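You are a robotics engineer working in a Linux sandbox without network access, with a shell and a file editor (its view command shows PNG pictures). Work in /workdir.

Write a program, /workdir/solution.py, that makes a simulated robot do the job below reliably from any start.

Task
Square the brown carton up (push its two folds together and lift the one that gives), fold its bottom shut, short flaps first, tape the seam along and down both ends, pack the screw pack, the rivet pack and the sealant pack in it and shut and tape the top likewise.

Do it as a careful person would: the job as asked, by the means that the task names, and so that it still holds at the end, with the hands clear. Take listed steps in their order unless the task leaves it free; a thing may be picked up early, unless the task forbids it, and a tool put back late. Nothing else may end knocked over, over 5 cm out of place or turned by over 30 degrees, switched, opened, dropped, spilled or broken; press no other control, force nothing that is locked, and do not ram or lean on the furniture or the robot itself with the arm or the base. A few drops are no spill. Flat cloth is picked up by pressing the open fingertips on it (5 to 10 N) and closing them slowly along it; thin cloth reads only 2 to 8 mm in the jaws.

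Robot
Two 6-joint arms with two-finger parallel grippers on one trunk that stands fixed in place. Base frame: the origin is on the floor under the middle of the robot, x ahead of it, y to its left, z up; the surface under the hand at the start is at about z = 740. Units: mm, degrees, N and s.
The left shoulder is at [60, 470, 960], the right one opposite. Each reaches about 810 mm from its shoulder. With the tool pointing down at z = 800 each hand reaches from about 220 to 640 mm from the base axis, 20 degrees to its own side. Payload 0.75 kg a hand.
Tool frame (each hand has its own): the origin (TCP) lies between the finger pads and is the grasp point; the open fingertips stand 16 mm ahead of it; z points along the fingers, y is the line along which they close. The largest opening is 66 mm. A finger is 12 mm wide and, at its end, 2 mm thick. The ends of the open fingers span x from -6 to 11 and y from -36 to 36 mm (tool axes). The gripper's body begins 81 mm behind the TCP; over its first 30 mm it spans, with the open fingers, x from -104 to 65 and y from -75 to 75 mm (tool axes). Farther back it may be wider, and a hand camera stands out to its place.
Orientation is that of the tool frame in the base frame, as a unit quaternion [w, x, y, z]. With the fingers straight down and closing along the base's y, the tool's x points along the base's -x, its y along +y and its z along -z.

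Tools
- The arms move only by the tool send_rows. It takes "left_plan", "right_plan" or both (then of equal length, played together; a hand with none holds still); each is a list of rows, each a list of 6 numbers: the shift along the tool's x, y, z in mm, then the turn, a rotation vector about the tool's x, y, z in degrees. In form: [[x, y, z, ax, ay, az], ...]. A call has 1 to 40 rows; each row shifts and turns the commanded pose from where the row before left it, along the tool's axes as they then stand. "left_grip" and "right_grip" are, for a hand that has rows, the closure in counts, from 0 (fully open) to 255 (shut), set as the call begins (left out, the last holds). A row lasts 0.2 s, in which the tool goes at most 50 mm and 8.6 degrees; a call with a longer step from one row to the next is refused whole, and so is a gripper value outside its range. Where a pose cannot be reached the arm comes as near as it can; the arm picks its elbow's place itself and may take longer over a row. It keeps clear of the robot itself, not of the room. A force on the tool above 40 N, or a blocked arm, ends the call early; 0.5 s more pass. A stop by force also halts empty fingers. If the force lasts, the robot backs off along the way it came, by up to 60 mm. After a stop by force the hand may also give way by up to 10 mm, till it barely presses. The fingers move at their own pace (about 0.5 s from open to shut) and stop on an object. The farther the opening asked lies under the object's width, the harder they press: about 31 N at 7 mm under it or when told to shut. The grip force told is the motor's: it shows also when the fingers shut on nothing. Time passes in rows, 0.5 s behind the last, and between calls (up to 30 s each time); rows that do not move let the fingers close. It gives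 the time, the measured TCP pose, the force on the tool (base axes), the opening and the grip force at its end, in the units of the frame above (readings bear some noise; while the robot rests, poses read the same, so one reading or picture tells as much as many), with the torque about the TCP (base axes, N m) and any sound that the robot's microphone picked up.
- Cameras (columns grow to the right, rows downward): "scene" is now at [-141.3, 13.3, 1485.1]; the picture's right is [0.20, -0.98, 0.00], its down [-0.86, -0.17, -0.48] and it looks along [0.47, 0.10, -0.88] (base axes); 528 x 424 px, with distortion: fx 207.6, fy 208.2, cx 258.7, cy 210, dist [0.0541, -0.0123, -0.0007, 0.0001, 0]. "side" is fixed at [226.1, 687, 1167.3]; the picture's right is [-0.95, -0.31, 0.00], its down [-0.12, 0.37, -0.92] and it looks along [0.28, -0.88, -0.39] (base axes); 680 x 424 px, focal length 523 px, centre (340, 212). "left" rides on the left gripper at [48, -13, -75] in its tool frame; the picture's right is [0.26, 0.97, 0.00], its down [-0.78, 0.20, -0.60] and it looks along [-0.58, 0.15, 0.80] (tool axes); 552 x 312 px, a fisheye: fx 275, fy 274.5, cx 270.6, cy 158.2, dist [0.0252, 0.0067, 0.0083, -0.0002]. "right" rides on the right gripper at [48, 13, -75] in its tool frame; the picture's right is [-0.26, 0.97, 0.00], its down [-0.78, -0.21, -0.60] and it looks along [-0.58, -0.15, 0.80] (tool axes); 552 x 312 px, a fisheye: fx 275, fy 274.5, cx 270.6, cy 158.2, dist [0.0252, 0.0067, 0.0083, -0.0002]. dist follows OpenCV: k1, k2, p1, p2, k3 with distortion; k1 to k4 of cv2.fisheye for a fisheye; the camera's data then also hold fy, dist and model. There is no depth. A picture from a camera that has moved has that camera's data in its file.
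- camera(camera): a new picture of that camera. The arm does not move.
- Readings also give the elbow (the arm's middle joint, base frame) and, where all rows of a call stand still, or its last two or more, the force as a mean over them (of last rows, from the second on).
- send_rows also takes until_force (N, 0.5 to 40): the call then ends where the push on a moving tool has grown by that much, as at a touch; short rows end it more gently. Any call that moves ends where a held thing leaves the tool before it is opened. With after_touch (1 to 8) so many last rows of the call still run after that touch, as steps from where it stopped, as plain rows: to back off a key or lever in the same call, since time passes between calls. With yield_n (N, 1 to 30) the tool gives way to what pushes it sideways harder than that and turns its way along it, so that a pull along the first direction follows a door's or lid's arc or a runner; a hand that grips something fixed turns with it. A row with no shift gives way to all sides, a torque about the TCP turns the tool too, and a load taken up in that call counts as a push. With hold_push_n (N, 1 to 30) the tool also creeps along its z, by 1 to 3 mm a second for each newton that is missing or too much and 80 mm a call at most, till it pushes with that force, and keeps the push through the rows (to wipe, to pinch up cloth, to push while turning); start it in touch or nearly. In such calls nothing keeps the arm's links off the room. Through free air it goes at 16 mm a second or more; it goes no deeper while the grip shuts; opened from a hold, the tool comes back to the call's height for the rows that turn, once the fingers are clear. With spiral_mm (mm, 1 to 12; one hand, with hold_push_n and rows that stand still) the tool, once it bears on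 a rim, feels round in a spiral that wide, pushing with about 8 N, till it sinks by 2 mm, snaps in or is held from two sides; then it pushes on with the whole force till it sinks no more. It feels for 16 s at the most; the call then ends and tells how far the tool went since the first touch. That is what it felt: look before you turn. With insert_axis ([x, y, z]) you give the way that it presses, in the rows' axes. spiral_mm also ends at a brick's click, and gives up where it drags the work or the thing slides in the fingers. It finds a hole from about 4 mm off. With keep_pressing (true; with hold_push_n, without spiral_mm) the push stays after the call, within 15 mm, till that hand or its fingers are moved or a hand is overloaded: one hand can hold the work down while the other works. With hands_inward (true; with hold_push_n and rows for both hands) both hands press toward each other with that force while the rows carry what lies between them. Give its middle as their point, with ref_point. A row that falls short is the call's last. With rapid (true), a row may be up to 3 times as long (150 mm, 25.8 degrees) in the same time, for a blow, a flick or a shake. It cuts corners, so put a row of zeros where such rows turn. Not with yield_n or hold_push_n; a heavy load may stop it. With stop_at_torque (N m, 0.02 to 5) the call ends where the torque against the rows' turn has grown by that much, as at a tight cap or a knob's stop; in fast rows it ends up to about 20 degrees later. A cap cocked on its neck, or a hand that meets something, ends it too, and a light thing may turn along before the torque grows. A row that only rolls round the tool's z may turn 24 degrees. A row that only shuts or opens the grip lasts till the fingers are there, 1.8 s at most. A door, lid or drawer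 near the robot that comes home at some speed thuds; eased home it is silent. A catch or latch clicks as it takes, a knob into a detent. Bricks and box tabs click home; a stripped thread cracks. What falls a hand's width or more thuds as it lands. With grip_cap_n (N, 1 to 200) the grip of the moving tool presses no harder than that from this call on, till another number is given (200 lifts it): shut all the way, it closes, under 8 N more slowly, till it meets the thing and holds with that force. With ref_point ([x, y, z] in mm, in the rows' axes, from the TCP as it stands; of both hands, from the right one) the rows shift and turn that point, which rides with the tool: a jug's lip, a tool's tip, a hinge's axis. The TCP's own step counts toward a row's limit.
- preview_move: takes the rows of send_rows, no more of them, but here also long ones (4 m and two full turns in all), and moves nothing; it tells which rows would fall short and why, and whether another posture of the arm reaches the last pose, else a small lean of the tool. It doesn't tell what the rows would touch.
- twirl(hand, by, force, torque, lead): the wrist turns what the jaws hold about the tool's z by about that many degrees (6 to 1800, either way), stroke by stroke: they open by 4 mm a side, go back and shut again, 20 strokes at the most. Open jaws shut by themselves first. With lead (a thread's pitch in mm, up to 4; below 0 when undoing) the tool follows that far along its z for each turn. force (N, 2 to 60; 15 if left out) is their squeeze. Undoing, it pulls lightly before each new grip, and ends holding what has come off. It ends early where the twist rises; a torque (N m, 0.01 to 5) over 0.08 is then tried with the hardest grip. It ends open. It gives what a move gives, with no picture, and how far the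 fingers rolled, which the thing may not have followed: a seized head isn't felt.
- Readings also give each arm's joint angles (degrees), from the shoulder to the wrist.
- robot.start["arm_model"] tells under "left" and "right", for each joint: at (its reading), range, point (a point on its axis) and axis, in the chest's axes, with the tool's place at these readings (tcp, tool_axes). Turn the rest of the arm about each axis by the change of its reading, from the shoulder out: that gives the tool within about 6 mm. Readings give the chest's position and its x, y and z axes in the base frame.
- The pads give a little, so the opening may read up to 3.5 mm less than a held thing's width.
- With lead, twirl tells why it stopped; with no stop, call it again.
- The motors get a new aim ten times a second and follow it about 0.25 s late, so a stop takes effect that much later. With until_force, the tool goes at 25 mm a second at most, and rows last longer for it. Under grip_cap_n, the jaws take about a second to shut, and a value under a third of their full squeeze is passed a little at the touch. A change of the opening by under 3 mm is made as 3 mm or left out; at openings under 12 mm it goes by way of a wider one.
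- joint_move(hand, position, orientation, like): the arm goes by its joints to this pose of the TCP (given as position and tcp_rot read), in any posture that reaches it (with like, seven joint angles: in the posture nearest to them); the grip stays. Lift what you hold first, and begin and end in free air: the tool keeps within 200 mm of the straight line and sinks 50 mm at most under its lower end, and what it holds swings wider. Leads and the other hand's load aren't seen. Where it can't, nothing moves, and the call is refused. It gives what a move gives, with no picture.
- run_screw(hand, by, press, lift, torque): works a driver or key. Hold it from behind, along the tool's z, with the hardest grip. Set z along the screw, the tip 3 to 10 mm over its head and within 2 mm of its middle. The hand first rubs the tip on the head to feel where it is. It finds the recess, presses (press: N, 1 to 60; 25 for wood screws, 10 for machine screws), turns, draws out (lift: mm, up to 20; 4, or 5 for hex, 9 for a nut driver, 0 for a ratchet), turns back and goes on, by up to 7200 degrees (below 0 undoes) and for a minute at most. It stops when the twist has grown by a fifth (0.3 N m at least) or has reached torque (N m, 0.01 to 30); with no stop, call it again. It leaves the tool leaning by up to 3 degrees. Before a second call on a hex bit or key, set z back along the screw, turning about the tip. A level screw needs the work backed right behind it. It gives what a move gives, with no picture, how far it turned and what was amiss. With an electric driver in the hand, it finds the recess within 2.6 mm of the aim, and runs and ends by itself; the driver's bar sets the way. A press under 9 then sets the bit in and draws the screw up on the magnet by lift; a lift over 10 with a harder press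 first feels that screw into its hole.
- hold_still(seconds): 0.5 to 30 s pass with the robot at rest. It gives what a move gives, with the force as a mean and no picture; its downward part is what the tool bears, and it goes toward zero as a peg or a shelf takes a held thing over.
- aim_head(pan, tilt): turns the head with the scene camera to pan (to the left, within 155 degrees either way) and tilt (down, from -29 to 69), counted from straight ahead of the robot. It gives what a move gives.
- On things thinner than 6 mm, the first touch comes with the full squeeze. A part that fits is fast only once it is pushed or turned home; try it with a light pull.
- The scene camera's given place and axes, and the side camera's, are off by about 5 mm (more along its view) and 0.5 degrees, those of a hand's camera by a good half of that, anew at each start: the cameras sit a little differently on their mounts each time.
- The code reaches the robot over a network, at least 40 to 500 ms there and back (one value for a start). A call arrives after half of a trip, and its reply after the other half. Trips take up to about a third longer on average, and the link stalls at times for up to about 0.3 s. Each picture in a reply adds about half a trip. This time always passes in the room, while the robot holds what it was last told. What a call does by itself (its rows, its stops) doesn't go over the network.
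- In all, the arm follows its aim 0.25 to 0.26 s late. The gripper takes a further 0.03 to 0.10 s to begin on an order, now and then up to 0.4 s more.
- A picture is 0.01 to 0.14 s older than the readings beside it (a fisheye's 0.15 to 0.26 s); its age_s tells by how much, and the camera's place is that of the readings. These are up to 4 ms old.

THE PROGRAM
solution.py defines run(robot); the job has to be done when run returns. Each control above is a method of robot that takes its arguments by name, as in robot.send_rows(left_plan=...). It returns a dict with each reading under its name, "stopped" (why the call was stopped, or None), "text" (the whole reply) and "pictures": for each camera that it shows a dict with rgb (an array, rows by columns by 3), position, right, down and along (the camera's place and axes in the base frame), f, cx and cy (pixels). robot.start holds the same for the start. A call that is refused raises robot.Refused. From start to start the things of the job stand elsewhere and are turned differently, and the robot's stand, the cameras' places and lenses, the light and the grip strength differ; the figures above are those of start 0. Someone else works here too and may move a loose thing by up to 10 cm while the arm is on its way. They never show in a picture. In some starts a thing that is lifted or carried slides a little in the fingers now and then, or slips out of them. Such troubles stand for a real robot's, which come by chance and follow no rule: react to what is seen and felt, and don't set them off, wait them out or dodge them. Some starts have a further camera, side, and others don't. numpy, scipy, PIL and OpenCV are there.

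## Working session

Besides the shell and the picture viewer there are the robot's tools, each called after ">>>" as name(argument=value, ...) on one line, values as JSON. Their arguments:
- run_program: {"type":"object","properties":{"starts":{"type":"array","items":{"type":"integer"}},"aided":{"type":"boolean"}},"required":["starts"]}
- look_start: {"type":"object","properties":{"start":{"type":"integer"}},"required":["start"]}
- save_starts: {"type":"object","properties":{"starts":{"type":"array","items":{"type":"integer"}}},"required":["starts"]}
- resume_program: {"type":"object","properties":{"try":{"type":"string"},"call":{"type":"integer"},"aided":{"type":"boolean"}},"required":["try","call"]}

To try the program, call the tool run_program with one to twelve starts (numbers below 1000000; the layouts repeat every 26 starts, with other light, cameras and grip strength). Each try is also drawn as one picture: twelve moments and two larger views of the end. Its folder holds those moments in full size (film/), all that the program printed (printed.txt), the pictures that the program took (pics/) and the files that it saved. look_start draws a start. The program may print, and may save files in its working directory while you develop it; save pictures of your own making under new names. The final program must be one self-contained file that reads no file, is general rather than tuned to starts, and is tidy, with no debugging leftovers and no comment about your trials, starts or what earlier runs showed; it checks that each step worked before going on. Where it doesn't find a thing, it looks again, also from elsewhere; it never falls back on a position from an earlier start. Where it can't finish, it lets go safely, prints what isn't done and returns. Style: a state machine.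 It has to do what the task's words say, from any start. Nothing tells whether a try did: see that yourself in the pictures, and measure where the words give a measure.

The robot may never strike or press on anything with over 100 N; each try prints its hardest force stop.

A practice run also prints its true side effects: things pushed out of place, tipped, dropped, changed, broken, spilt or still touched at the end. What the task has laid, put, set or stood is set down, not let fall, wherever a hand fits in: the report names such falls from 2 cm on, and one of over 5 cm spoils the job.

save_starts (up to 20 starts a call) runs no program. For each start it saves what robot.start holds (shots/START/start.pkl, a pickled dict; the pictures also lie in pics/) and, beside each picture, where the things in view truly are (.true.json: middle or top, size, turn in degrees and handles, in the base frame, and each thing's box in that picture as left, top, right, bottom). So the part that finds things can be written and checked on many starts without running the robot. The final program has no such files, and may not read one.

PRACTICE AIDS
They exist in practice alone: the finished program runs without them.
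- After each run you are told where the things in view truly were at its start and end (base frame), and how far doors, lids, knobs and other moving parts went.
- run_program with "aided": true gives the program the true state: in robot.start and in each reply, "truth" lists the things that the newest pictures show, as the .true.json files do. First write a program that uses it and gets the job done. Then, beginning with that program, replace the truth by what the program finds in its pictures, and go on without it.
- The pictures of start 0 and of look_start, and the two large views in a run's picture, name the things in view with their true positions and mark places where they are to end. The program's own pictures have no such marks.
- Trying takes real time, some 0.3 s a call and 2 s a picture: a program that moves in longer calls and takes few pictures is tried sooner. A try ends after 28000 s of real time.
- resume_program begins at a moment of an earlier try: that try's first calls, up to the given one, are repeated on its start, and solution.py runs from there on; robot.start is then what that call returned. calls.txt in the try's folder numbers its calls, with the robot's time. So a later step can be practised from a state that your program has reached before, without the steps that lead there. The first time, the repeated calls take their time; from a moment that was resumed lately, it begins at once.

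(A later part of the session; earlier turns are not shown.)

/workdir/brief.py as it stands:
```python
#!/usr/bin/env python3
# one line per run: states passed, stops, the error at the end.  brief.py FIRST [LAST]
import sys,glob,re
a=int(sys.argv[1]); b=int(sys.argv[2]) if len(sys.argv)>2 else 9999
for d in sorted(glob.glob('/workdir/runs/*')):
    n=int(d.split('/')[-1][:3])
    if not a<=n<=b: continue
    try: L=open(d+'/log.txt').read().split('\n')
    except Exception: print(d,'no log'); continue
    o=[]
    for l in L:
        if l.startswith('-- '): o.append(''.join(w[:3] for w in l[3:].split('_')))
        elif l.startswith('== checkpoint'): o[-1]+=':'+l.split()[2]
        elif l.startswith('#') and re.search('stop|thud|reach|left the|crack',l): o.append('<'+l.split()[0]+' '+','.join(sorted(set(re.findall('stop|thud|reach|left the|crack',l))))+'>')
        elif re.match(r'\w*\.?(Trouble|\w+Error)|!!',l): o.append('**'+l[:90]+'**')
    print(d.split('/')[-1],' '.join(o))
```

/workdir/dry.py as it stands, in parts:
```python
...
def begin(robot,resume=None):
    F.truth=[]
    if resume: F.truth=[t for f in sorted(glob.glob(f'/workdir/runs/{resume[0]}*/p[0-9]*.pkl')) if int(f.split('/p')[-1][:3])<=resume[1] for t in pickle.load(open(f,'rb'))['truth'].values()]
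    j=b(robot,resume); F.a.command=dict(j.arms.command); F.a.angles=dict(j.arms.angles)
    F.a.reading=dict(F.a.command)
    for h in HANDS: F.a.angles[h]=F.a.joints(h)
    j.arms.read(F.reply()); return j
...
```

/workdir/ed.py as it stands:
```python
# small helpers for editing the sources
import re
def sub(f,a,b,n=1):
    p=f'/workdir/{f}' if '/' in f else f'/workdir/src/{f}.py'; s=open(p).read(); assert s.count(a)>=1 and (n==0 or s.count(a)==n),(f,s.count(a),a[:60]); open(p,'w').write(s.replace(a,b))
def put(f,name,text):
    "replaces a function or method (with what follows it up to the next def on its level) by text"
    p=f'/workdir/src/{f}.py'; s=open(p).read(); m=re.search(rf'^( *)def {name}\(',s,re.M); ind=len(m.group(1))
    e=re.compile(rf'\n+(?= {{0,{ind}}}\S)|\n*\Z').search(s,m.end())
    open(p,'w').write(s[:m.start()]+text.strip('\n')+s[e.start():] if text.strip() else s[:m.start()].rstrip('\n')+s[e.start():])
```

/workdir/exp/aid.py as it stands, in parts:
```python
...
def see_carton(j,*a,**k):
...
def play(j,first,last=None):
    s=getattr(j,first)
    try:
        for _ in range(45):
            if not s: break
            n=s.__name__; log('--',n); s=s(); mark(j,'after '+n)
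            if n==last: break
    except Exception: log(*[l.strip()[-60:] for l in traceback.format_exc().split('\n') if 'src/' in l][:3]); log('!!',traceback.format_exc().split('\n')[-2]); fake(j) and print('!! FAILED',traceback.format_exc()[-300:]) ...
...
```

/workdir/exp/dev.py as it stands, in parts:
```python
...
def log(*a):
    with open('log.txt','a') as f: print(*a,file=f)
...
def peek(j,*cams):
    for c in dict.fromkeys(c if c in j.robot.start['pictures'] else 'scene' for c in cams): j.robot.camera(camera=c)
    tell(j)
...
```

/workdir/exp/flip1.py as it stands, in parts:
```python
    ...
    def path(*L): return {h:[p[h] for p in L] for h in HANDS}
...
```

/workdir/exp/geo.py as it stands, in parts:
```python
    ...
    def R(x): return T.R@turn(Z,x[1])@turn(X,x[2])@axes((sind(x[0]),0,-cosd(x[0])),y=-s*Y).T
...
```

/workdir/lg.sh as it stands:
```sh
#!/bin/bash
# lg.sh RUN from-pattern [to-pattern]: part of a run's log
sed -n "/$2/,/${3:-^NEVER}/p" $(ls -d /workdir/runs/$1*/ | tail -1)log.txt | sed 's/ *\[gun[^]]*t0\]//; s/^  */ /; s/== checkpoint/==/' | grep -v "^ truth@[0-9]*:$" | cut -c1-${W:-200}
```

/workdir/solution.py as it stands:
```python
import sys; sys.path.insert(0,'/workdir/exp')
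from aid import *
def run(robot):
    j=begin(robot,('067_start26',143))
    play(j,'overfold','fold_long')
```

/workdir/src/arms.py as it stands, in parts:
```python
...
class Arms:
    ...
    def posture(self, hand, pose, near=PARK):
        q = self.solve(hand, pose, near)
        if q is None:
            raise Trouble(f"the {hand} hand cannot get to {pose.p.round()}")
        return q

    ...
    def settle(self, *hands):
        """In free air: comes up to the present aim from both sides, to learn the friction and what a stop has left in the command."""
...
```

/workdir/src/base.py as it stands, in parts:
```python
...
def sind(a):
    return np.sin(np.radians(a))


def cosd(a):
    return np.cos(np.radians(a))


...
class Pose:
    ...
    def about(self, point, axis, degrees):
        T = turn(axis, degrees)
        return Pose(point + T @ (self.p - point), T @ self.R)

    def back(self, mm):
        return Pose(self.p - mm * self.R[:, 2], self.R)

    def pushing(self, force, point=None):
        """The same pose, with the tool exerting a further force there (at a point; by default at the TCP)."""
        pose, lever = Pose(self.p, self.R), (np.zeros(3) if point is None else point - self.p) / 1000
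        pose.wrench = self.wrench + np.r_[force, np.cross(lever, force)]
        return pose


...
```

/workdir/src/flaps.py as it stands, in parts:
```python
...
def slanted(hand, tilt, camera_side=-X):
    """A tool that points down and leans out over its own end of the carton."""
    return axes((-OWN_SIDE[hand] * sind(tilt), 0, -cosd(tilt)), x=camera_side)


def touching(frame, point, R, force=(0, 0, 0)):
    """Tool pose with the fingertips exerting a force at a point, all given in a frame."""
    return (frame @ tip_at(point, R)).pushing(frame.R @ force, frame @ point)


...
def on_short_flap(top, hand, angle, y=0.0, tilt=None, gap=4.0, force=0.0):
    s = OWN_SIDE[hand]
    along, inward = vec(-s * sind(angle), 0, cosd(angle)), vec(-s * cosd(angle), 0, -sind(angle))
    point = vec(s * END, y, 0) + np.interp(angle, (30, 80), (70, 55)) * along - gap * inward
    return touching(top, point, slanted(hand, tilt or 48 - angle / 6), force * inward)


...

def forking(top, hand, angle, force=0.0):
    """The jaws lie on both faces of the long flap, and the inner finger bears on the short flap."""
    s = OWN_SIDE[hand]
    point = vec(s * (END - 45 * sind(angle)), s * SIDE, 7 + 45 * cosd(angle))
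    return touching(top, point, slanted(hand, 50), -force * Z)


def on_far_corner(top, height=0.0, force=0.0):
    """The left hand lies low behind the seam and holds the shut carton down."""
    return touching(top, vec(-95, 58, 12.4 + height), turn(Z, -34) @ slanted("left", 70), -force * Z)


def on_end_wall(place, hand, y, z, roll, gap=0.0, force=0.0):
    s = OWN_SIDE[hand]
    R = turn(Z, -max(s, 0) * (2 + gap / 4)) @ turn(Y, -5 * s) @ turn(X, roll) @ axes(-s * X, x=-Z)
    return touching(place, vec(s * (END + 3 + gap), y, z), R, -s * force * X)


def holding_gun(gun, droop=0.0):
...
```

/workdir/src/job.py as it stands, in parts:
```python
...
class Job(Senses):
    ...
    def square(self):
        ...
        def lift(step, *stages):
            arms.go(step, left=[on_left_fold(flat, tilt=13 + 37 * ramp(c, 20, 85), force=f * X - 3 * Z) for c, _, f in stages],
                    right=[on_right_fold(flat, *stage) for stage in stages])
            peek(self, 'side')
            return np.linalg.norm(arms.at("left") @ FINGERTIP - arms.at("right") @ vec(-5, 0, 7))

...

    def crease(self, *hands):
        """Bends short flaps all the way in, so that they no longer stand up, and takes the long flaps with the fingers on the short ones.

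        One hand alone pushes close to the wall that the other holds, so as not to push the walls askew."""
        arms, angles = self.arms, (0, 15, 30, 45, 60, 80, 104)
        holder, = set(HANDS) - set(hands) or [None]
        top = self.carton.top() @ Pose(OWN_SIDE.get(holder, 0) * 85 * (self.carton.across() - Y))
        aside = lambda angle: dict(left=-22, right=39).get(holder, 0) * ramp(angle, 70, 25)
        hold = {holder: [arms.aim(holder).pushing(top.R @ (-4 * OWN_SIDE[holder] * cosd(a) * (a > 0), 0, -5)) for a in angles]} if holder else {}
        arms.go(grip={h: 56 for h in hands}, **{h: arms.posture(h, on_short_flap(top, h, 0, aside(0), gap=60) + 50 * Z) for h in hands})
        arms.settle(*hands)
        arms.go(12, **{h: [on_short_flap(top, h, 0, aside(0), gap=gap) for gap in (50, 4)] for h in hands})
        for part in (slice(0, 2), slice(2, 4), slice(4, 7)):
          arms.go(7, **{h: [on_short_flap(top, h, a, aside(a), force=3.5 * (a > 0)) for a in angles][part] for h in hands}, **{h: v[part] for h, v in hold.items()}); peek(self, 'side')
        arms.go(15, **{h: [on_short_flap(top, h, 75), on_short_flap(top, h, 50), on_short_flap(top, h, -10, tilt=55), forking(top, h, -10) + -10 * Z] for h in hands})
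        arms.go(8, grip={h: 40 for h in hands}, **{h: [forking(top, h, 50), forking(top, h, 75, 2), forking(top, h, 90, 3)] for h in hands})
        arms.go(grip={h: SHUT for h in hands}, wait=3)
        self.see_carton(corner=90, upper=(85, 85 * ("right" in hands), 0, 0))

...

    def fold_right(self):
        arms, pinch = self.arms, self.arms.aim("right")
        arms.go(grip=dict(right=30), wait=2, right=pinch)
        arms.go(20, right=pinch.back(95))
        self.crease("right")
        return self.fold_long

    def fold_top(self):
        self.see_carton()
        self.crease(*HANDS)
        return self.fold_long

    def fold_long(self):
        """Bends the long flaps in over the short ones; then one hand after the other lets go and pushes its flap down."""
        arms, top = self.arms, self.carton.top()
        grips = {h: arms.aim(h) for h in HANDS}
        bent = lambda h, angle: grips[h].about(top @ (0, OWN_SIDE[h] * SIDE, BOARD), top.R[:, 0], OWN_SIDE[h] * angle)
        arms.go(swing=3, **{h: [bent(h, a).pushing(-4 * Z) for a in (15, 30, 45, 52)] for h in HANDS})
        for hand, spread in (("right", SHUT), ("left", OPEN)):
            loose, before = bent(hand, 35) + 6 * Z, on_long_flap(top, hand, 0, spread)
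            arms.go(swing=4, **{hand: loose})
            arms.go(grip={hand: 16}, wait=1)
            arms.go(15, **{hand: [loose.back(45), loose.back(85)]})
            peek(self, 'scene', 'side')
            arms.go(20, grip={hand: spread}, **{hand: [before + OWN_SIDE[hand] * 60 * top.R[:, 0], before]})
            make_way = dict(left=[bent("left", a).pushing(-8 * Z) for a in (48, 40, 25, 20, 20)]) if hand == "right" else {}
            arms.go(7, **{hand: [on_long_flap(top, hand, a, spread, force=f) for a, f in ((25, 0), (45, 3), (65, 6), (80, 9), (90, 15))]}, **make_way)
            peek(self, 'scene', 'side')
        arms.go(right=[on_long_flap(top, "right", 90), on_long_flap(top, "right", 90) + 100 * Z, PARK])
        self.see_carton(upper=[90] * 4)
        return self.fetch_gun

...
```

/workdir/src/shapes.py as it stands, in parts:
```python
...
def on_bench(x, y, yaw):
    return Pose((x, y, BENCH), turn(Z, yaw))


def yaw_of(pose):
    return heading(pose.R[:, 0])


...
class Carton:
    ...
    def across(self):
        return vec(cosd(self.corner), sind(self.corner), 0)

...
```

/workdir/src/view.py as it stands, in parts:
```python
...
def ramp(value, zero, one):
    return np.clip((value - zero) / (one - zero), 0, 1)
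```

>>> resume_program(try="067_start26", call=143, aided=true)

```text
start 26: the program ran to its end; ended at 355 s after 40 calls; force stops 0; side effects: parcel left bottom is still touched; parcel back bottom is still touched; parcel front bottom is still touched; parcel screws is still touched; parcel rivets is still touched; parcel sealant is still touched; picture: runs/068_start26/film.png
truly, at the start (base frame, mm): brown carton middle [480.0, -120.0, 742.0], turned -119.0 degrees; screw pack middle [335.0, 146.0, 760.0], turned -3.0 degrees; brown carton inside top [441.0, -99.0, 828.0], turned -119.0 degrees; rivet pack middle [428.0, 231.0, 758.0], turned -87.0 degrees; sealant pack middle [552.0, 128.0, 757.0], turned -63.0 degrees; brown carton back bottom flap middle [316.0, -225.0, 752.0], turned to 0.0 degrees (shut 90.0, open 0.0); brown carton front bottom flap middle [398.0, -76.0, 742.0], turned to 0.0 degrees (shut 90.0, open 0.0); brown carton left bottom flap middle [418.0, -47.0, 749.0], turned to 0.0 degrees (shut 90.0, open 0.0); brown carton right bottom flap middle [303.0, -257.0, 745.0], turned to -0.0 degrees (shut 90.0, open 0.0); brown carton back wall middle [399.0, -270.0, 752.0], turned to 178.0 degrees (shut 90.0, open 0.0); brown carton left wall middle [497.0, -90.0, 749.0], turned to 2.0 degrees (shut 90.0, open 0.0); brown carton back top flap middle [481.0, -315.0, 752.0], turned to 0.0 degrees (shut 90.0, open 0.0); brown carton front top flap middle [562.0, -165.0, 742.0], turned to 0.0 degrees (shut 90.0, open 0.0); brown carton left top flap middle [576.0, -133.0, 749.0], turned to 0.0 degrees (shut 90.0, open 0.0)
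truly, at the end (base frame, mm): brown carton middle [354.0, -161.0, 882.0], turned -92.0 degrees; screw pack middle [88.0, -85.0, 853.0], turned -91.0 degrees; brown carton inside top [443.0, -163.0, 922.0], turned -92.0 degrees; rivet pack middle [88.0, 10.0, 851.0], turned -90.0 degrees; sealant pack middle [96.0, 101.0, 850.0], turned -90.0 degrees; brown carton left bottom flap middle [448.0, -80.0, 938.0], turned to 71.1 degrees (shut 90.0, open 0.0); brown carton front bottom flap middle [363.0, -161.0, 975.0], turned to 5.5 degrees (shut 90.0, open 0.0); brown carton right bottom flap middle [440.0, -240.0, 930.0], turned to 81.2 degrees (shut 90.0, open 0.0); brown carton back bottom flap middle [531.0, -162.0, 966.0], turned to 2.8 degrees (shut 90.0, open 0.0); brown carton right wall middle [437.0, -283.0, 877.0], turned to 91.5 degrees (shut 90.0, open 0.0); brown carton left wall middle [445.0, -39.0, 877.0], turned to 91.5 degrees (shut 90.0, open 0.0); brown carton back wall middle [527.0, -162.0, 872.0], turned to 88.4 degrees (shut 90.0, open 0.0); brown carton right top flap middle [431.0, -282.0, 787.0], turned to 1.5 degrees (shut 90.0, open 0.0); brown carton left top flap middle [440.0, -38.0, 787.0], turned to -1.4 degrees (shut 90.0, open 0.0); brown carton front top flap middle [347.0, -160.0, 789.0], turned to -1.4 degrees (shut 90.0, open 0.0); brown carton back top flap middle [510.0, -161.0, 781.0], turned to 15.9 degrees (shut 90.0, open 0.0)
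truly, parts that move: brown carton back bottom flap turns from 90 (shut) to 0 (open) degrees: 0 at the start, -8.5 to 2.8 on the way, 2.8 at the end; brown carton front bottom flap turns from 90 (shut) to 0 (open) degrees: 0 at the start, -0.6 to 5.5 on the way, 5.5 at the end; brown carton left bottom flap turns from 90 (shut) to 0 (open) degrees: 0 at the start, 0 to 88.4 on the way, 71.1 at the end; brown carton right bottom flap turns from 90 (shut) to 0 (open) degrees: -0 at the start, -0 to 102.4 on the way, 81.2 at the end; brown carton back wall turns from 90 (shut) to 0 (open) degrees: 178 at the start, 51.6 to 178 on the way, 88.4 at the end; brown carton left wall turns from 90 (shut) to 0 (open) degrees: 2 at the start, 2 to 128.4 on the way, 91.5 at the end; brown carton back top flap turns from 90 (shut) to 0 (open) degrees: 0 at the start, -1.3 to 16.1 on the way, 15.9 at the end; brown carton front top flap turns from 90 (shut) to 0 (open) degrees: 0 at the start, -2.8 to 2.3 on the way, -1.4 at the end
```

```bash
cd /workdir; ./lg.sh 068 "-- overf"
```

```text
-- overfold
#144 t282 L[378 34 971] e[0 -1 2] a1 F[0 -1 1] w0 R[508 -278 1065] e[-1 0 2] a0 F[-8 -3 -4] w40
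#145 t284 L[357 -16 910] e[3 -1 1] a0 F[-3 4 2] w0 R[500 -240 963] e[2 1 4] a0 F[1 1 4] w40
#146 t285 R[499 -240 961] e[1 2 2] a1 F[5 1 6] w3
#147 t291 L[343 -52 912] e[-2 -2 1] a1 F[-4 6 1] w0 R[468 -100 960] e[8 -6 -1] a1 F[10 4 2] w2
 truth@148: [carton 360 -214 877 y-76 t90] lw=128 rw=128
#149 t294 L[336 -11 910] e[0 1 -1] a0 F[-1 1 0] w0 R[503 -160 961] e[0 2 -1] a0 F[10 6 2] w2
 truth@150: [carton 328 -162 877 y-74 t90] lw=82 rw=82
#151 t296 L[329 76 970] e[0 -1 -1] a0 F[4 -3 -2] w0 R[502 -160 960] e[-1 1 1] a0 F[5 3 5] w2
 truth@152: [carton 328 -162 876 y-74 t90] lw=82 rw=82
 carton [412 -150] y-75 c82 moved [5 1 0] fit 0.88 err [1 1 -1 0]
== 153 after overfold
-- fold_left
#154 t302 L[402 35 1062] e[1 1 6] a1 F[-4 4 -1] w56
#155 t305 L[421 -18 1008] e[4 2 2] a1 F[-5 6 -1] w56
#156 t306 L[423 -38 1008] e[1 0 3] a1 F[-6 9 -1] w56 R[502 -160 960] e[-1 1 1] a0 F[9 1 8] w2
 truth@157: [carton 332 -185 876 y-74 t90] lbf=12 lw=90 rw=90
#158 t308 L[424 -66 992] e[11 6 6] a1 F[-4 10 1] w55 R[501 -160 960] e[-2 1 1] a1 F[2 -1 5] w2
 truth@159: [carton 332 -186 876 y-74 t90] lbf=36 lw=90 rw=90
#160 t312 L[408 -86 941] e[13 4 12] a2 F[-4 10 6] w56 R[500 -161 960] e[-3 0 1] a1 F[-6 -2 1] w2
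 truth@161: [carton 330 -186 876 y-74 t90] lbf=88 lw=90 rw=90
#162 t316 L[296 -51 977] e[2 -2 0] a0 F[3 -4 0] w56
#163 t319 L[309 -103 949] e[2 -3 6] a1 F[-2 1 4] w40
#164 t320 L[306 -104 947] e[-2 -4 5] a1 F[-3 4 4] w2
 truth@165: [carton 333 -185 876 y-74 t90] lbf=73 lw=88 rw=88
 carton [415 -164] y-75 c90 moved [14 -1 0] fit 0.92 err [1 1 -1 2]
== 166 after fold_left
-- fold_right
#167 t323 R[503 -165 960] e[0 -3 0] a0 F[-2 -2 -2] w30
#168 t325 R[510 -191 1055] e[-1 2 6] a1 F[-10 -5 -4] w30
#169 t331 R[447 -358 1051] e[2 0 -1] a0 F[7 -1 1] w55
#170 t333 R[432 -306 1000] e[2 -2 -1] a0 F[7 -1 -1] w55
#171 t335 L[307 -105 948] e[-1 -5 5] a1 F[-3 6 6] w2 R[427 -287 1000] e[1 -1 -1] a0 F[5 -3 1] w55
 truth@172: [carton 334 -185 876 y-74 t90] lbf=68 lw=92 rbf=14 rw=92
#173 t337 L[309 -104 948] e[1 -4 5] a1 F[-2 5 5] w2 R[422 -253 982] e[-5 2 -1] a1 F[-7 -3 2] w56
 truth@174: [carton 336 -184 876 y-74 t90] lbf=68 lw=92 rbf=43 rw=92
#175 t340 L[311 -104 948] e[3 -4 5] a1 F[1 -1 8] w2 R[437 -237 928] e[1 2 2] a1 F[1 0 6] w55
 truth@176: Ktf=3 [carton 338 -184 876 y-74 t90] ftf=-3 lbf=68 lw=92 rbf=102 rw=92
#177 t344 R[536 -280 976] e[0 0 4] a0 F[-8 -1 -1] w55
#178 t347 R[524 -229 940] e[1 0 2] a0 F[0 -1 6] w41
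#179 t349 R[524 -229 939] e[2 0 0] a0 F[-3 0 5] w2
 truth@180: [carton 336 -185 876 y-74 t90] lbf=68 lw=92 rbf=74 rw=92
 carton [415 -160] y-74 c90 moved [-3 1 1] fit 0.85 err [2 -1 0 -2]
== 181 after fold_right
-- fold_long
#182 t355 L[359 -76 955] e[0 0 0] a0 F[2 2 3] w15 R[527 -264 943] e[0 0 0] a0 F[-6 -4 3] w30 stopped in row 20 (right hand): the arm was blocked
File "/workdir/src/job.py", line 194, in fold_long File "/workdir/src/arms.py", line 141, in go
!! dev.Trouble: an arm was stopped on its way
 truth@183: Kbf=3 Ktf=16 [carton 354 -161 882 y-92 t93] fbf=6 lbf=71 lw=92 rbf=81 rw=92
```

```bash
cd /workdir
python3 - <<'E'
from ed import *
put('flaps','forking','''
def forking(top, hand, angle, force=0.0):
    """The jaws lie on both faces of the long flap, and the inner finger bears on the short flap."""
    s = OWN_SIDE[hand]
    point = vec(s * (END - 45 * sind(angle)), s * SIDE, 7 + 45 * cosd(angle) - 10 * (angle < 0))
    return touching(top, point, slanted(hand, 50), -force * Z)


def bending(top, hand, angle, loose=0.0, force=0.0):
    """The fork turned in about the long flap's crease; a loose one reaches deeper and keeps its inner finger at the wall."""
    s = OWN_SIDE[hand]
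    fork = forking(top, hand, 90 + 8 * loose * ramp(angle, 45, 25)) + s * 4 * loose * top.R[:, 1]
    return fork.about(top @ (0, s * SIDE, BOARD), top.R[:, 0], s * angle).pushing(-force * Z)


def on_near_flap(top):
    return touching(top, vec(-85, -SIDE, 52), slanted("left", 50))
''')
put('job','crease','''
    def crease(self, *hands):
        """Bends short flaps all the way in, so that they no longer stand up.

        One hand alone pushes close to the wall that the other holds, so as not to push the walls askew."""
        arms, angles = self.arms, (0, 15, 30, 45, 60, 80, 104)
        holder, = set(HANDS) - set(hands) or [None]
        top = self.carton.top() @ Pose(OWN_SIDE.get(holder, 0) * 85 * (self.carton.across() - Y))
        aside = lambda angle: np.interp(angle, (25, 70), dict(left=(-20, -8), right=(39, 12)).get(holder, (0, 0)))
        hold = {holder: [arms.aim(holder).pushing(top.R @ (-4 * OWN_SIDE[holder] * cosd(a) * (a > 0), 0, -5)) for a in angles]} if holder else {}
        arms.go(grip={h: 56 for h in hands}, **{h: arms.posture(h, on_short_flap(top, h, 0, aside(0), gap=60) + 50 * Z) for h in hands})
        arms.settle(*hands)
        arms.go(12, **{h: [on_short_flap(top, h, 0, aside(0), gap=gap) for gap in (50, 4)] for h in hands})
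        arms.go(7, **{h: [on_short_flap(top, h, a, aside(a), force=4.5 * (a > 0)) for a in angles] for h in hands}, **hold); peek(self, 'side')
        arms.go(15, **{h: [on_short_flap(top, h, a, aside(90), gap=gap) for a, gap in ((75, 4), (50, 4), (0, 30))] for h in hands})
        self.see_carton(place=on_bench(*top.p[:2], yaw_of(top)), corner=90, upper=(55, 55 * ("right" in hands), 0, 0))
''')
put('job','fold_right','''
    def fold_right(self):
        arms, pinch, hold = self.arms, self.arms.aim("right"), on_near_flap(self.carton.top())
        arms.go(15, grip=dict(left=30), left=[hold.back(70), hold])
        arms.go(grip=dict(left=SHUT), wait=2)
        arms.go(grip=dict(right=30), wait=2, right=pinch)
        arms.go(20, right=pinch.back(95))
        self.crease("right")
        arms.go(grip=dict(left=30), wait=2, left=hold)
        arms.go(20, left=hold.back(70))
        return self.fold_long
''')
sub('job','''        arms, top = self.arms, self.carton.top()
        grips = {h: arms.aim(h) for h in HANDS}
        bent = lambda h, angle: grips[h].about(top @ (0, OWN_SIDE[h] * SIDE, BOARD), top.R[:, 0], OWN_SIDE[h] * angle)
        arms.go(swing=3, **{h: [bent(h, a).pushing(-4 * Z) for a in (15, 30, 45, 52)] for h in HANDS})
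''','''        arms, top = self.arms, self.see_carton().top()
        arms.go(20, grip={h: 40 for h in HANDS}, **{h: [forking(top, h, -10).back(40), forking(top, h, -10)] for h in HANDS})
        arms.go(8, **{h: [forking(top, h, 50), forking(top, h, 75, 3), forking(top, h, 98, 5)] for h in HANDS}); peek(self, 'side')
        arms.go(swing=3, grip={h: 16 for h in HANDS}, **{h: [bending(top, h, a, 1, 5) for a in (12, 25)] for h in HANDS}); peek(self, 'side')
        arms.go(swing=3, **{h: [bending(top, h, a, 1, 5) for a in (45,)] for h in HANDS}); peek(self, 'side')
        arms.go(swing=3, grip={h: SHUT for h in HANDS}, wait=2, **{h: [bending(top, h, a, force=4) for a in (45, 52)] for h in HANDS}); peek(self, 'side')
''')
sub('job','bent(hand, 35)','bending(top, hand, 35)'); sub('job','bent("left", a).pushing(-8 * Z)','bending(top, "left", a, force=8)')
sub('job',"peek(self, 'scene', 'side')","peek(self, 'side')",0)
E
sed -i "s/'067_start26',143/'068_start26',153/; s/'overfold'/'fold_left'/" solution.py
timeout 200 ./dry.py 2>&1 | cut -c1-150
```

```text
dry ok, time 79
```

>>> resume_program(try="068_start26", call=153, aided=true)

```text
start 26: the program ran to its end; ended at 386 s after 47 calls; force stops 0; side effects: parcel back bottom is still touched; parcel front bottom is still touched; parcel screws is still touched; parcel rivets is still touched; parcel sealant is still touched; picture: runs/069_start26/film.png
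truly, at the start (base frame, mm): brown carton middle [480.0, -120.0, 742.0], turned -119.0 degrees; screw pack middle [335.0, 146.0, 760.0], turned -3.0 degrees; brown carton inside top [441.0, -99.0, 828.0], turned -119.0 degrees; rivet pack middle [428.0, 231.0, 758.0], turned -87.0 degrees; sealant pack middle [552.0, 128.0, 757.0], turned -63.0 degrees; brown carton back bottom flap middle [316.0, -225.0, 752.0], turned to 0.0 degrees (shut 90.0, open 0.0); brown carton front bottom flap middle [398.0, -76.0, 742.0], turned to 0.0 degrees (shut 90.0, open 0.0); brown carton left bottom flap middle [418.0, -47.0, 749.0], turned to 0.0 degrees (shut 90.0, open 0.0); brown carton right bottom flap middle [303.0, -257.0, 745.0], turned to -0.0 degrees (shut 90.0, open 0.0); brown carton back wall middle [399.0, -270.0, 752.0], turned to 178.0 degrees (shut 90.0, open 0.0); brown carton left wall middle [497.0, -90.0, 749.0], turned to 2.0 degrees (shut 90.0, open 0.0); brown carton back top flap middle [481.0, -315.0, 752.0], turned to 0.0 degrees (shut 90.0, open 0.0); brown carton front top flap middle [562.0, -165.0, 742.0], turned to 0.0 degrees (shut 90.0, open 0.0); brown carton left top flap middle [576.0, -133.0, 749.0], turned to 0.0 degrees (shut 90.0, open 0.0)
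truly, at the end (base frame, mm): brown carton middle [323.0, -174.0, 876.0], turned -80.0 degrees; screw pack middle [88.0, -85.0, 853.0], turned -91.0 degrees; brown carton inside top [409.0, -159.0, 921.0], turned -80.0 degrees; rivet pack middle [88.0, 10.0, 851.0], turned -90.0 degrees; sealant pack middle [96.0, 101.0, 850.0], turned -90.0 degrees; brown carton left bottom flap middle [394.0, -82.0, 923.0], turned to 90.0 degrees (shut 90.0, open 0.0); brown carton left wall middle [387.0, -40.0, 876.0], turned to 89.1 degrees (shut 90.0, open 0.0); brown carton back bottom flap middle [452.0, -153.0, 927.0], turned to 90.3 degrees (shut 90.0, open 0.0); brown carton front bottom flap middle [366.0, -166.0, 927.0], turned to 90.3 degrees (shut 90.0, open 0.0); brown carton back wall middle [495.0, -145.0, 876.0], turned to 90.9 degrees (shut 90.0, open 0.0); brown carton left top flap middle [387.0, -40.0, 787.0], turned to -0.3 degrees (shut 90.0, open 0.0); brown carton right bottom flap middle [424.0, -237.0, 923.0], turned to 90.0 degrees (shut 90.0, open 0.0); brown carton back top flap middle [496.0, -145.0, 783.0], turned to -1.8 degrees (shut 90.0, open 0.0); brown carton front top flap middle [324.0, -174.0, 783.0], turned to 0.6 degrees (shut 90.0, open 0.0); brown carton right wall middle [431.0, -280.0, 876.0], turned to 89.1 degrees (shut 90.0, open 0.0); brown carton right top flap middle [431.0, -279.0, 787.0], turned to 0.3 degrees (shut 90.0, open 0.0)
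truly, parts that move: brown carton back bottom flap turns from 90 (shut) to 0 (open) degrees: 0 at the start, -0.6 to 90.3 on the way, 90.3 at the end; brown carton front bottom flap turns from 90 (shut) to 0 (open) degrees: 0 at the start, -0.1 to 90.3 on the way, 90.3 at the end; brown carton left bottom flap turns from 90 (shut) to 0 (open) degrees: 0 at the start, 0 to 95.8 on the way, 90 at the end; brown carton right bottom flap turns from 90 (shut) to 0 (open) degrees: -0 at the start, -0 to 103.4 on the way, 90 at the end; brown carton back wall turns from 90 (shut) to 0 (open) degrees: 178 at the start, 51.6 to 178 on the way, 90.9 at the end; brown carton left wall turns from 90 (shut) to 0 (open) degrees: 2 at the start, 2 to 128.4 on the way, 89.1 at the end; brown carton back top flap turns from 90 (shut) to 0 (open) degrees: 0 at the start, -3.6 to 1.8 on the way, -1.8 at the end; brown carton front top flap turns from 90 (shut) to 0 (open) degrees: 0 at the start, -1.4 to 10.2 on the way, 0.6 at the end
```

```bash
cd /workdir; ./lg.sh 069 "-- fold_left" | grep -v "w5[56]$\|w30$"
```

```text
-- fold_left
#156 t310 L[416 -84 941] e[10 3 12] a1 F[-5 9 8] w56 R[501 -162 960] e[-2 0 1] a1 F[-5 -2 0] w3
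 truth@157: [carton 330 -182 876 y-74 t90] lbf=89 lw=88 rw=88
 truth@159: [carton 330 -180 876 y-74 t90] lbf=45 lw=88 rw=88
 carton [415 -160] y-75 c90 moved [-1 1 0] fit 0.87 err [1 3 -1 2]
== 160 after fold_left
-- fold_right
#162 t318 L[305 -93 990] e[-2 -3 3] a1 F[-4 6 0] w2
 truth@168: [carton 339 -181 876 y-74 t90] lbf=45 lw=89 rbf=83 rw=89
 truth@170: [carton 338 -181 876 y-74 t90] lbf=45 lw=89 rbf=43 rw=89
 carton [419 -160] y-75 c90 moved [1 4 0] fit 0.94 err [1 -1 -1 1]
== 173 after fold_right
-- fold_long
 truth@174: [carton 338 -181 876 y-74 t90] lbf=45 lw=89 rbf=43 rw=89
 carton [419 -160] y-75 c90 moved [0 0 0] fit 0.92 err [1 0 -1 1]
#175 t345 L[303 -47 979] e[4 0 2] a1 F[-3 5 1] w40 R[541 -275 974] e[1 1 2] a0 F[4 0 2] w41
#176 t348 L[313 -100 939] e[1 -3 2] a1 F[0 -1 7] w40 R[527 -225 934] e[0 1 2] a1 F[0 0 6] w41
 truth@177: [carton 335 -178 876 y-74 t90] lbf=90 lw=88 rbf=92 rw=88
#178 t351 L[313 -99 936] e[0 -2 -1] a1 F[-4 4 5] w16 R[526 -221 932] e[-1 4 -1] a1 F[7 2 4] w16
 truth@179: Kbf=9 [carton 337 -177 876 y-74 t90] fbf=10 lbf=96 lw=89 rbf=98 rw=89
#180 t353 L[324 -95 939] e[3 0 -2] a1 F[-4 4 4] w17 R[520 -224 941] e[-1 3 3] a0 F[5 1 8] w16
 truth@181: Kbf=27 [carton 339 -175 876 y-77 t90] fbf=29 lbf=92 lw=90 rbf=86 rw=90
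#182 t356 L[333 -96 942] e[8 -1 5] a2 F[1 -4 6] w4 R[517 -227 937] e[0 0 3] a1 F[0 2 14] w4
 truth@183: Kbf=43 [carton 342 -177 879 y-77 t90] fbf=44 lbf=88 lw=91 rbf=103 rw=91
#184 t358 R[519 -228 944] e[-1 -1 2] a0 F[-7 -1 -2] w3
#185 t359 R[520 -227 946] e[0 0 4] a0 F[-5 -2 -1] w16
#186 t361 R[508 -297 986] e[2 0 -1] a0 F[6 1 -2] w16
 truth@187: Kbf=20 [carton 338 -178 879 y-77 t91] fbf=48 lbf=87 lw=90 rbf=87 rw=90
#188 t364 R[533 -223 1005] e[1 1 1] a0 F[-1 -1 0] w0
#189 t368 L[306 -102 941] e[-12 -5 -1] a1 F[-1 -3 6] w3 R[474 -238 944] e[-1 1 0] a0 F[5 2 11] w0
 truth@190: Kbf=86 Ktf=-3 [carton 321 -181 875 y-78 t90] fbf=21 ftf=10 lbf=90 lw=90 rbf=90 rw=90
#191 t370 L[311 -100 942] e[-11 -4 -4] a2 F[-7 6 -2] w2
#192 t370 L[317 -99 945] e[-4 -4 -1] a1 F[-5 5 -1] w16
#193 t372 L[337 -26 988] e[3 -1 -3] a1 F[5 -6 -1] w16
 truth@194: Kbf=90 Ktf=-3 [carton 322 -174 876 y-80 t90] fbf=26 lbf=90 lw=89 rbf=90 rw=89
#195 t375 L[340 -90 1010] e[1 1 2] a0 F[-5 8 -2] w66
#196 t379 L[399 -73 943] e[3 2 -5] a1 F[-3 6 19] w66
 truth@197: Kbf=90 Ktf=-3 [carton 322 -174 876 y-80 t90] fbf=90 lbf=90 lw=89 rbf=90 rw=89
#198 t384 R[374 -470 1175] e[1 0 0] a0 F[5 1 3] w0
 truth@199: Kbf=90 [carton 323 -174 876 y-80 t90] fbf=90 lbf=90 lw=89 rbf=90 rw=89
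 carton [407 -161] y-80 c90 moved [-2 -12 -5] fit 0.92 err [1 1 0 1]
== 200 after fold_long
```

```bash
cd /workdir
python3 - <<'E'
from ed import *
sub('job','''[bending(top, "left", a, force=8) for a in (48, 40, 25, 20, 20)]''','''[bending(top, "left", a, force=8).pushing(f * top.R[:, 1]) for a, f in ((48, 1), (40, 3), (25, 3), (20, 1), (20, 0))]''')
sub('job','''for a in (12, 25)] for h in HANDS}); peek(self, 'side')
        arms.go(swing=3, **{h: [bending(top, h, a, 1, 5) for a in (45,)] for h in HANDS}); peek(self, 'side')''','''for a in (12, 25, 45)] for h in HANDS}); peek(self, 'side')''')
sub('job','upper=(55, 55 *','upper=(50, 50 *')
sub('exp/aid.py',"n=s.__name__; log('--',n)","n=s.__name__; N.append(n); assert N.count(n)<8,'loop'; log('--',n)")
sub('exp/aid.py',"s=getattr(j,first)\n","s=getattr(j,first); N=[]\n")
E
cat > whole.py <<'E'
import sys; sys.path.insert(0,'/workdir/exp')
from aid import *
def run(robot):
    j=begin(robot)
    play(j,'survey')
E
cp whole.py solution.py
```

```text
(no output)
```

>>> run_program(starts=[28,31,34,35], aided=true)

```text
start 28: the program ran to its end; ended at 286 s after 144 calls; force stops 0; side effects: parcel screws is still touched; parcel rivets is still touched; parcel sealant is still touched; picture: runs/070_start28/film.png
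truly, at the start (base frame, mm): brown carton middle [519.0, -160.0, 742.0], turned -111.0 degrees; screw pack middle [329.0, 69.0, 760.0], turned 140.0 degrees; brown carton inside top [478.0, -145.0, 828.0], turned -111.0 degrees; rivet pack middle [476.0, 123.0, 758.0], turned -118.0 degrees; sealant pack middle [469.0, 36.0, 757.0], turned -80.0 degrees; brown carton back bottom flap middle [372.0, -286.0, 752.0], turned to 0.0 degrees (shut 90.0, open 0.0); brown carton right bottom flap middle [363.0, -321.0, 745.0], turned to -0.0 degrees (shut 90.0, open 0.0); brown carton front bottom flap middle [432.0, -127.0, 742.0], turned to 0.0 degrees (shut 90.0, open 0.0); brown carton back wall middle [460.0, -319.0, 752.0], turned to 178.0 degrees (shut 90.0, open 0.0); brown carton left bottom flap middle [448.0, -96.0, 749.0], turned to 0.0 degrees (shut 90.0, open 0.0); brown carton left wall middle [532.0, -127.0, 749.0], turned to 2.0 degrees (shut 90.0, open 0.0); brown carton back top flap middle [548.0, -352.0, 752.0], turned to 0.0 degrees (shut 90.0, open 0.0); brown carton front top flap middle [607.0, -193.0, 742.0], turned to 0.0 degrees (shut 90.0, open 0.0); brown carton left top flap middle [616.0, -159.0, 749.0], turned to 0.0 degrees (shut 90.0, open 0.0)
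truly, at the end (base frame, mm): brown carton middle [331.0, -155.0, 876.0], turned -75.0 degrees; screw pack middle [76.0, -92.0, 853.0], turned 89.0 degrees; brown carton inside top [415.0, -132.0, 921.0], turned -75.0 degrees; rivet pack middle [82.0, 83.0, 851.0], turned -90.0 degrees; sealant pack middle [75.0, -5.0, 850.0], turned -90.0 degrees; brown carton right bottom flap middle [441.0, -307.0, 966.0], turned to 0.0 degrees (shut 90.0, open 0.0); brown carton back bottom flap middle [489.0, -225.0, 970.0], turned to 0.3 degrees (shut 90.0, open 0.0); brown carton right wall middle [441.0, -307.0, 876.0], turned to 50.3 degrees (shut 90.0, open 0.0); brown carton front bottom flap middle [332.0, -155.0, 970.0], turned to 0.2 degrees (shut 90.0, open 0.0); brown carton back wall middle [490.0, -225.0, 876.0], turned to 129.7 degrees (shut 90.0, open 0.0); brown carton right top flap middle [441.0, -307.0, 787.0], turned to 0.4 degrees (shut 90.0, open 0.0); red tape gun middle [483.0, -619.0, 769.0], turned 13.0 degrees; brown carton left bottom flap middle [380.0, -72.0, 966.0], turned to 0.0 degrees (shut 90.0, open 0.0)
truly, parts that move: brown carton back bottom flap turns from 90 (shut) to 0 (open) degrees: 0 at the start, -8.1 to 0.3 on the way, 0.3 at the end; brown carton right bottom flap turns from 90 (shut) to 0 (open) degrees: -0 at the start, -0 to -0 on the way, 0 at the end; brown carton front bottom flap turns from 90 (shut) to 0 (open) degrees: 0 at the start, 0 to 0.2 on the way, 0.2 at the end; brown carton back wall turns from 90 (shut) to 0 (open) degrees: 178 at the start, 120.1 to 178 on the way, 129.7 at the end; brown carton left bottom flap turns from 90 (shut) to 0 (open) degrees: 0 at the start, 0 to 0 on the way, 0 at the end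; brown carton left wall turns from 90 (shut) to 0 (open) degrees: 2 at the start, 2 to 59.9 on the way, 50.3 at the end; brown carton back top flap turns from 90 (shut) to 0 (open) degrees: 0 at the start, 0 to 0 on the way, -0 at the end; brown carton front top flap turns from 90 (shut) to 0 (open) degrees: 0 at the start, 0 to 1.4 on the way, 1.4 at the end

start 31: the program ran to its end; ended at 267 s after 133 calls; force stops 0; side effects: parcel is still touched; parcel right is still touched; parcel left is still touched; parcel screws is still touched; parcel rivets is still touched; parcel sealant is still touched; picture: runs/070_start31/film.png
truly, at the start (base frame, mm): brown carton middle [507.0, -209.0, 742.0], turned -95.0 degrees; screw pack middle [311.0, 74.0, 760.0], turned 59.0 degrees; brown carton inside top [462.0, -205.0, 828.0], turned -95.0 degrees; rivet pack middle [382.0, 189.0, 758.0], turned -88.0 degrees; sealant pack middle [483.0, 64.0, 757.0], turned -86.0 degrees; brown carton left bottom flap middle [420.0, -166.0, 749.0], turned to 0.0 degrees (shut 90.0, open 0.0); brown carton front bottom flap middle [413.0, -201.0, 742.0], turned to 0.0 degrees (shut 90.0, open 0.0); brown carton left wall middle [510.0, -174.0, 749.0], turned to 2.0 degrees (shut 90.0, open 0.0); brown carton back bottom flap middle [399.0, -370.0, 752.0], turned to 0.0 degrees (shut 90.0, open 0.0); brown carton back wall middle [493.0, -378.0, 752.0], turned to 178.0 degrees (shut 90.0, open 0.0); brown carton right bottom flap middle [400.0, -406.0, 745.0], turned to -0.0 degrees (shut 90.0, open 0.0); brown carton left top flap middle [599.0, -181.0, 749.0], turned to 0.0 degrees (shut 90.0, open 0.0); brown carton front top flap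 middle [600.0, -216.0, 742.0], turned to 0.0 degrees (shut 90.0, open 0.0); brown carton back top flap middle [586.0, -386.0, 752.0], turned to 0.0 degrees (shut 90.0, open 0.0); carton leaflet middle [744.0, -62.0, 873.0], turned -72.0 degrees; red tape gun middle [459.0, -568.0, 769.0], turned 3.0 degrees
truly, at the end (base frame, mm): brown carton middle [442.0, -89.0, 782.0], turned -78.0 degrees; screw pack middle [77.0, -90.0, 853.0], turned 89.0 degrees; brown carton inside top [396.0, -71.0, 867.0], turned -78.0 degrees; rivet pack middle [81.0, 1.0, 851.0], turned -90.0 degrees; sealant pack middle [83.0, 90.0, 850.0], turned -90.0 degrees; brown carton left wall middle [435.0, -52.0, 782.0], turned to 4.9 degrees (shut 90.0, open 0.0); brown carton right wall middle [482.0, -278.0, 851.0], turned to 4.9 degrees (shut 90.0, open 0.0); brown carton left bottom flap middle [347.0, -70.0, 786.0], turned to 0.0 degrees (shut 90.0, open 0.0); brown carton back wall middle [475.0, -241.0, 851.0], turned to 175.1 degrees (shut 90.0, open 0.0); brown carton right bottom flap middle [394.0, -295.0, 855.0], turned to 0.0 degrees (shut 90.0, open 0.0); brown carton right top flap middle [570.0, -260.0, 848.0], turned to 0.0 degrees (shut 90.0, open 0.0); brown carton left top flap middle [523.0, -35.0, 779.0], turned to 0.0 degrees (shut 90.0, open 0.0); brown carton front bottom flap middle [350.0, -107.0, 786.0], turned to 0.0 degrees (shut 90.0, open 0.0); brown carton back bottom flap middle [383.0, -259.0, 855.0], turned to 0.0 degrees (shut 90.0, open 0.0); brown carton back top flap middle [567.0, -223.0, 847.0], turned to 0.0 degrees (shut 90.0, open 0.0); brown carton front top flap middle [534.0, -71.0, 779.0], turned to 0.1 degrees (shut 90.0, open 0.0)
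truly, parts that move: brown carton left bottom flap turns from 90 (shut) to 0 (open) degrees: 0 at the start, 0 to 0 on the way, 0 at the end; brown carton front bottom flap turns from 90 (shut) to 0 (open) degrees: 0 at the start, 0 to 0 on the way, 0 at the end; brown carton left wall turns from 90 (shut) to 0 (open) degrees: 2 at the start, 2 to 4.9 on the way, 4.9 at the end; brown carton back bottom flap turns from 90 (shut) to 0 (open) degrees: 0 at the start, 0 to 0 on the way, 0 at the end; brown carton back wall turns from 90 (shut) to 0 (open) degrees: 178 at the start, 175.1 to 178 on the way, 175.1 at the end; brown carton right bottom flap turns from 90 (shut) to 0 (open) degrees: -0 at the start, -0 to -0 on the way, 0 at the end; brown carton left top flap turns from 90 (shut) to 0 (open) degrees: 0 at the start, 0 to 0 on the way, 0 at the end; brown carton front top flap turns from 90 (shut) to 0 (open) degrees: 0 at the start, 0 to 0.1 on the way, 0.1 at the end

start 34: the program ran to its end; ended at 511 s after 237 calls; force stops 0; side effects: parcel gun is still touched; parcel screws is still touched; parcel rivets is still touched; parcel sealant is still touched; picture: runs/070_start34/film.png
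truly, at the start (base frame, mm): brown carton middle [357.0, -176.0, 742.0], turned -82.0 degrees; screw pack middle [309.0, 74.0, 760.0], turned 51.0 degrees; brown carton inside top [313.0, -182.0, 828.0], turned -82.0 degrees; rivet pack middle [396.0, 177.0, 758.0], turned -101.0 degrees; sealant pack middle [517.0, 76.0, 757.0], turned 70.0 degrees; brown carton back top flap middle [474.0, -331.0, 752.0], turned to 0.0 degrees (shut 90.0, open 0.0); brown carton back wall middle [381.0, -344.0, 752.0], turned to 178.0 degrees (shut 90.0, open 0.0); brown carton back bottom flap middle [288.0, -358.0, 752.0], turned to 0.0 degrees (shut 90.0, open 0.0); brown carton front top flap middle [450.0, -163.0, 742.0], turned to 0.0 degrees (shut 90.0, open 0.0); brown carton left top flap middle [441.0, -128.0, 749.0], turned to 0.0 degrees (shut 90.0, open 0.0); brown carton left wall middle [352.0, -141.0, 749.0], turned to 2.0 degrees (shut 90.0, open 0.0); brown carton front bottom flap middle [264.0, -189.0, 742.0], turned to 0.0 degrees (shut 90.0, open 0.0); red tape gun middle [409.0, -575.0, 769.0], turned -1.0 degrees; brown carton left bottom flap middle [263.0, -154.0, 749.0], turned to 0.0 degrees (shut 90.0, open 0.0); orange crew t-shirt middle [733.0, -553.0, 784.0], its own corners (two of the hem, then the upper outer ends) [[827.0, -545.0, 743.0], [723.0, -572.0, 742.0], [814.0, -424.0, 752.0], [802.0, -612.0, 741.0]], the middle of its top edge [623.0, -521.0, 744.0], 12% lying open; carton leaflet middle [752.0, 0.0, 873.0], turned -93.0 degrees
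truly, at the end (base frame, mm): brown carton middle [338.0, -192.0, 876.0], turned -77.0 degrees; screw pack middle [81.0, -93.0, 853.0], turned 89.0 degrees; rivet pack middle [81.0, -5.0, 851.0], turned -91.0 degrees; sealant pack middle [81.0, 84.0, 850.0], turned 89.0 degrees; red tape gun middle [480.0, -521.0, 1041.0], turned 118.0 degrees; brown carton right bottom flap middle [438.0, -247.0, 924.0], turned to 88.9 degrees (shut 90.0, open 0.0); orange crew t-shirt middle [733.0, -553.0, 784.0], its own corners (two of the hem, then the upper outer ends) [[827.0, -545.0, 743.0], [723.0, -572.0, 742.0], [814.0, -424.0, 752.0], [802.0, -612.0, 741.0]], the middle of its top edge [623.0, -521.0, 744.0], 12% lying open; brown carton front bottom flap middle [372.0, -185.0, 953.0], turned to 52.9 degrees (shut 90.0, open 0.0); brown carton back bottom flap middle [473.0, -156.0, 953.0], turned to 52.9 degrees (shut 90.0, open 0.0); brown carton back wall middle [506.0, -148.0, 876.0], turned to 88.1 degrees (shut 90.0, open 0.0)
truly, parts that move: brown carton back top flap turns from 90 (shut) to 0 (open) degrees: 0 at the start, -0.8 to 2.2 on the way, -0.1 at the end; brown carton back wall turns from 90 (shut) to 0 (open) degrees: 178 at the start, 48.7 to 178 on the way, 88.1 at the end; brown carton back bottom flap turns from 90 (shut) to 0 (open) degrees: 0 at the start, -8.8 to 90.3 on the way, 52.9 at the end; brown carton front top flap turns from 90 (shut) to 0 (open) degrees: 0 at the start, -2.4 to 1.8 on the way, 0.9 at the end; brown carton left top flap turns from 90 (shut) to 0 (open) degrees: 0 at the start, -0.5 to 0 on the way, -0.5 at the end; brown carton left wall turns from 90 (shut) to 0 (open) degrees: 2 at the start, 2 to 131.3 on the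 way, 91.9 at the end; brown carton front bottom flap turns from 90 (shut) to 0 (open) degrees: 0 at the start, -0.3 to 90.3 on the way, 52.9 at the end; brown carton left bottom flap turns from 90 (shut) to 0 (open) degrees: 0 at the start, 0 to 106.4 on the way, 88.9 at the end

start 35: the program ran to its end; ended at 151 s after 90 calls; force stops 0; side effects: parcel screws is still touched; parcel rivets is still touched; picture: runs/070_start35/film.png
truly, at the start (base frame, mm): brown carton middle [413.0, -271.0, 742.0], turned -85.0 degrees; screw pack middle [304.0, -30.0, 760.0], turned 162.0 degrees; brown carton inside top [369.0, -275.0, 828.0], turned -85.0 degrees; rivet pack middle [426.0, 76.0, 758.0], turned -80.0 degrees; sealant pack middle [516.0, -46.0, 757.0], turned -14.0 degrees; brown carton back wall middle [427.0, -441.0, 752.0], turned to 178.0 degrees (shut 90.0, open 0.0); brown carton back bottom flap middle [334.0, -448.0, 752.0], turned to 0.0 degrees (shut 90.0, open 0.0); brown carton front bottom flap middle [320.0, -279.0, 742.0], turned to 0.0 degrees (shut 90.0, open 0.0); brown carton left wall middle [410.0, -236.0, 749.0], turned to 2.0 degrees (shut 90.0, open 0.0); brown carton left bottom flap middle [321.0, -244.0, 749.0], turned to 0.0 degrees (shut 90.0, open 0.0); brown carton right wall middle [430.0, -476.0, 745.0], turned to 2.0 degrees (shut 90.0, open 0.0); brown carton right bottom flap middle [340.0, -483.0, 745.0], turned to -0.0 degrees (shut 90.0, open 0.0); brown carton back top flap middle [521.0, -433.0, 752.0], turned to 0.0 degrees (shut 90.0, open 0.0); brown carton front top flap middle [507.0, -264.0, 742.0], turned to 0.0 degrees (shut 90.0, open 0.0); brown carton left top flap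 middle [500.0, -229.0, 749.0], turned to 0.0 degrees (shut 90.0, open 0.0); brown carton right top flap middle [520.0, -468.0, 745.0], turned to -0.0 degrees (shut 90.0, open 0.0)
truly, at the end (base frame, mm): brown carton middle [413.0, -271.0, 742.0], turned -85.0 degrees; screw pack middle [74.0, -92.0, 853.0], turned 89.0 degrees; brown carton inside top [369.0, -275.0, 828.0], turned -85.0 degrees; rivet pack middle [80.0, -3.0, 851.0], turned -90.0 degrees; sealant pack middle [574.0, -18.0, 757.0], turned -15.0 degrees; brown carton left top flap middle [500.0, -229.0, 749.0], turned to 0.0 degrees (shut 90.0, open 0.0); brown carton left wall middle [410.0, -236.0, 749.0], turned to 2.0 degrees (shut 90.0, open 0.0); brown carton front top flap middle [507.0, -264.0, 742.0], turned to 0.0 degrees (shut 90.0, open 0.0); brown carton left bottom flap middle [321.0, -244.0, 749.0], turned to 0.0 degrees (shut 90.0, open 0.0); brown carton front bottom flap middle [320.0, -279.0, 742.0], turned to 0.0 degrees (shut 90.0, open 0.0); carton leaflet middle [798.0, -240.0, 873.0], turned -84.0 degrees; brown carton back top flap middle [521.0, -433.0, 752.0], turned to 0.0 degrees (shut 90.0, open 0.0); brown carton back wall middle [427.0, -441.0, 752.0], turned to 178.0 degrees (shut 90.0, open 0.0); brown carton right top flap middle [520.0, -468.0, 745.0], turned to -0.0 degrees (shut 90.0, open 0.0); brown carton right wall middle [430.0, -476.0, 745.0], turned to 2.0 degrees (shut 90.0, open 0.0); brown carton back bottom flap middle [334.0, -448.0, 752.0], turned to 0.0 degrees (shut 90.0, open 0.0)
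truly, parts that move: brown carton back wall turns from 90 (shut) to 0 (open) degrees: 178 at the start, 178 to 178 on the way, 178 at the end; brown carton back bottom flap turns from 90 (shut) to 0 (open) degrees: 0 at the start, 0 to 0 on the way, 0 at the end; brown carton front bottom flap turns from 90 (shut) to 0 (open) degrees: 0 at the start, 0 to 0 on the way, 0 at the end; brown carton left wall turns from 90 (shut) to 0 (open) degrees: 2 at the start, 2 to 2 on the way, 2 at the end; brown carton left bottom flap turns from 90 (shut) to 0 (open) degrees: 0 at the start, 0 to 0 on the way, 0 at the end; brown carton right wall turns from 90 (shut) to 0 (open) degrees: 2 at the start, 2 to 2 on the way, 2 at the end; brown carton right bottom flap turns from 90 (shut) to 0 (open) degrees: -0 at the start, -0 to -0 on the way, -0 at the end; brown carton back top flap turns from 90 (shut) to 0 (open) degrees: 0 at the start, 0 to 0 on the way, 0 at the end
```

```bash
cd /workdir; ./brief.py 70
```

```text
070_start28 sur:6 cal:46 cleben:65 cleben:84 cleben:103 cleben:105 shifla:110 shifla:115 shifla:117 squ:131 sta **!! dev.Trouble: the carton is not as it should be**
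070_start31 sur:6 cal:46 cleben:53 cleben:72 cleben:91 cleben:110 cleben:112 shifla:117 shifla:122 shifla:124 squ <#132 stop> **!! dev.Trouble: an arm was stopped on its way**
070_start34 sur:6 cal:50 cleben:69 cleben:88 cleben:107 cleben:109 shifla:114 shifla:116 squ:130 sta:143 ove:153 follef:160 folrig:173 follon:198 fetgun:216 tap:235 retgun <#236 reach> **!! dev.Trouble: an arm was stopped on its way**
070_start35 sur:6 cal:46 cleben:65 cleben:84 cleben **!! dev.Trouble: the right hand cannot get to [580. -13. 816.]**
```

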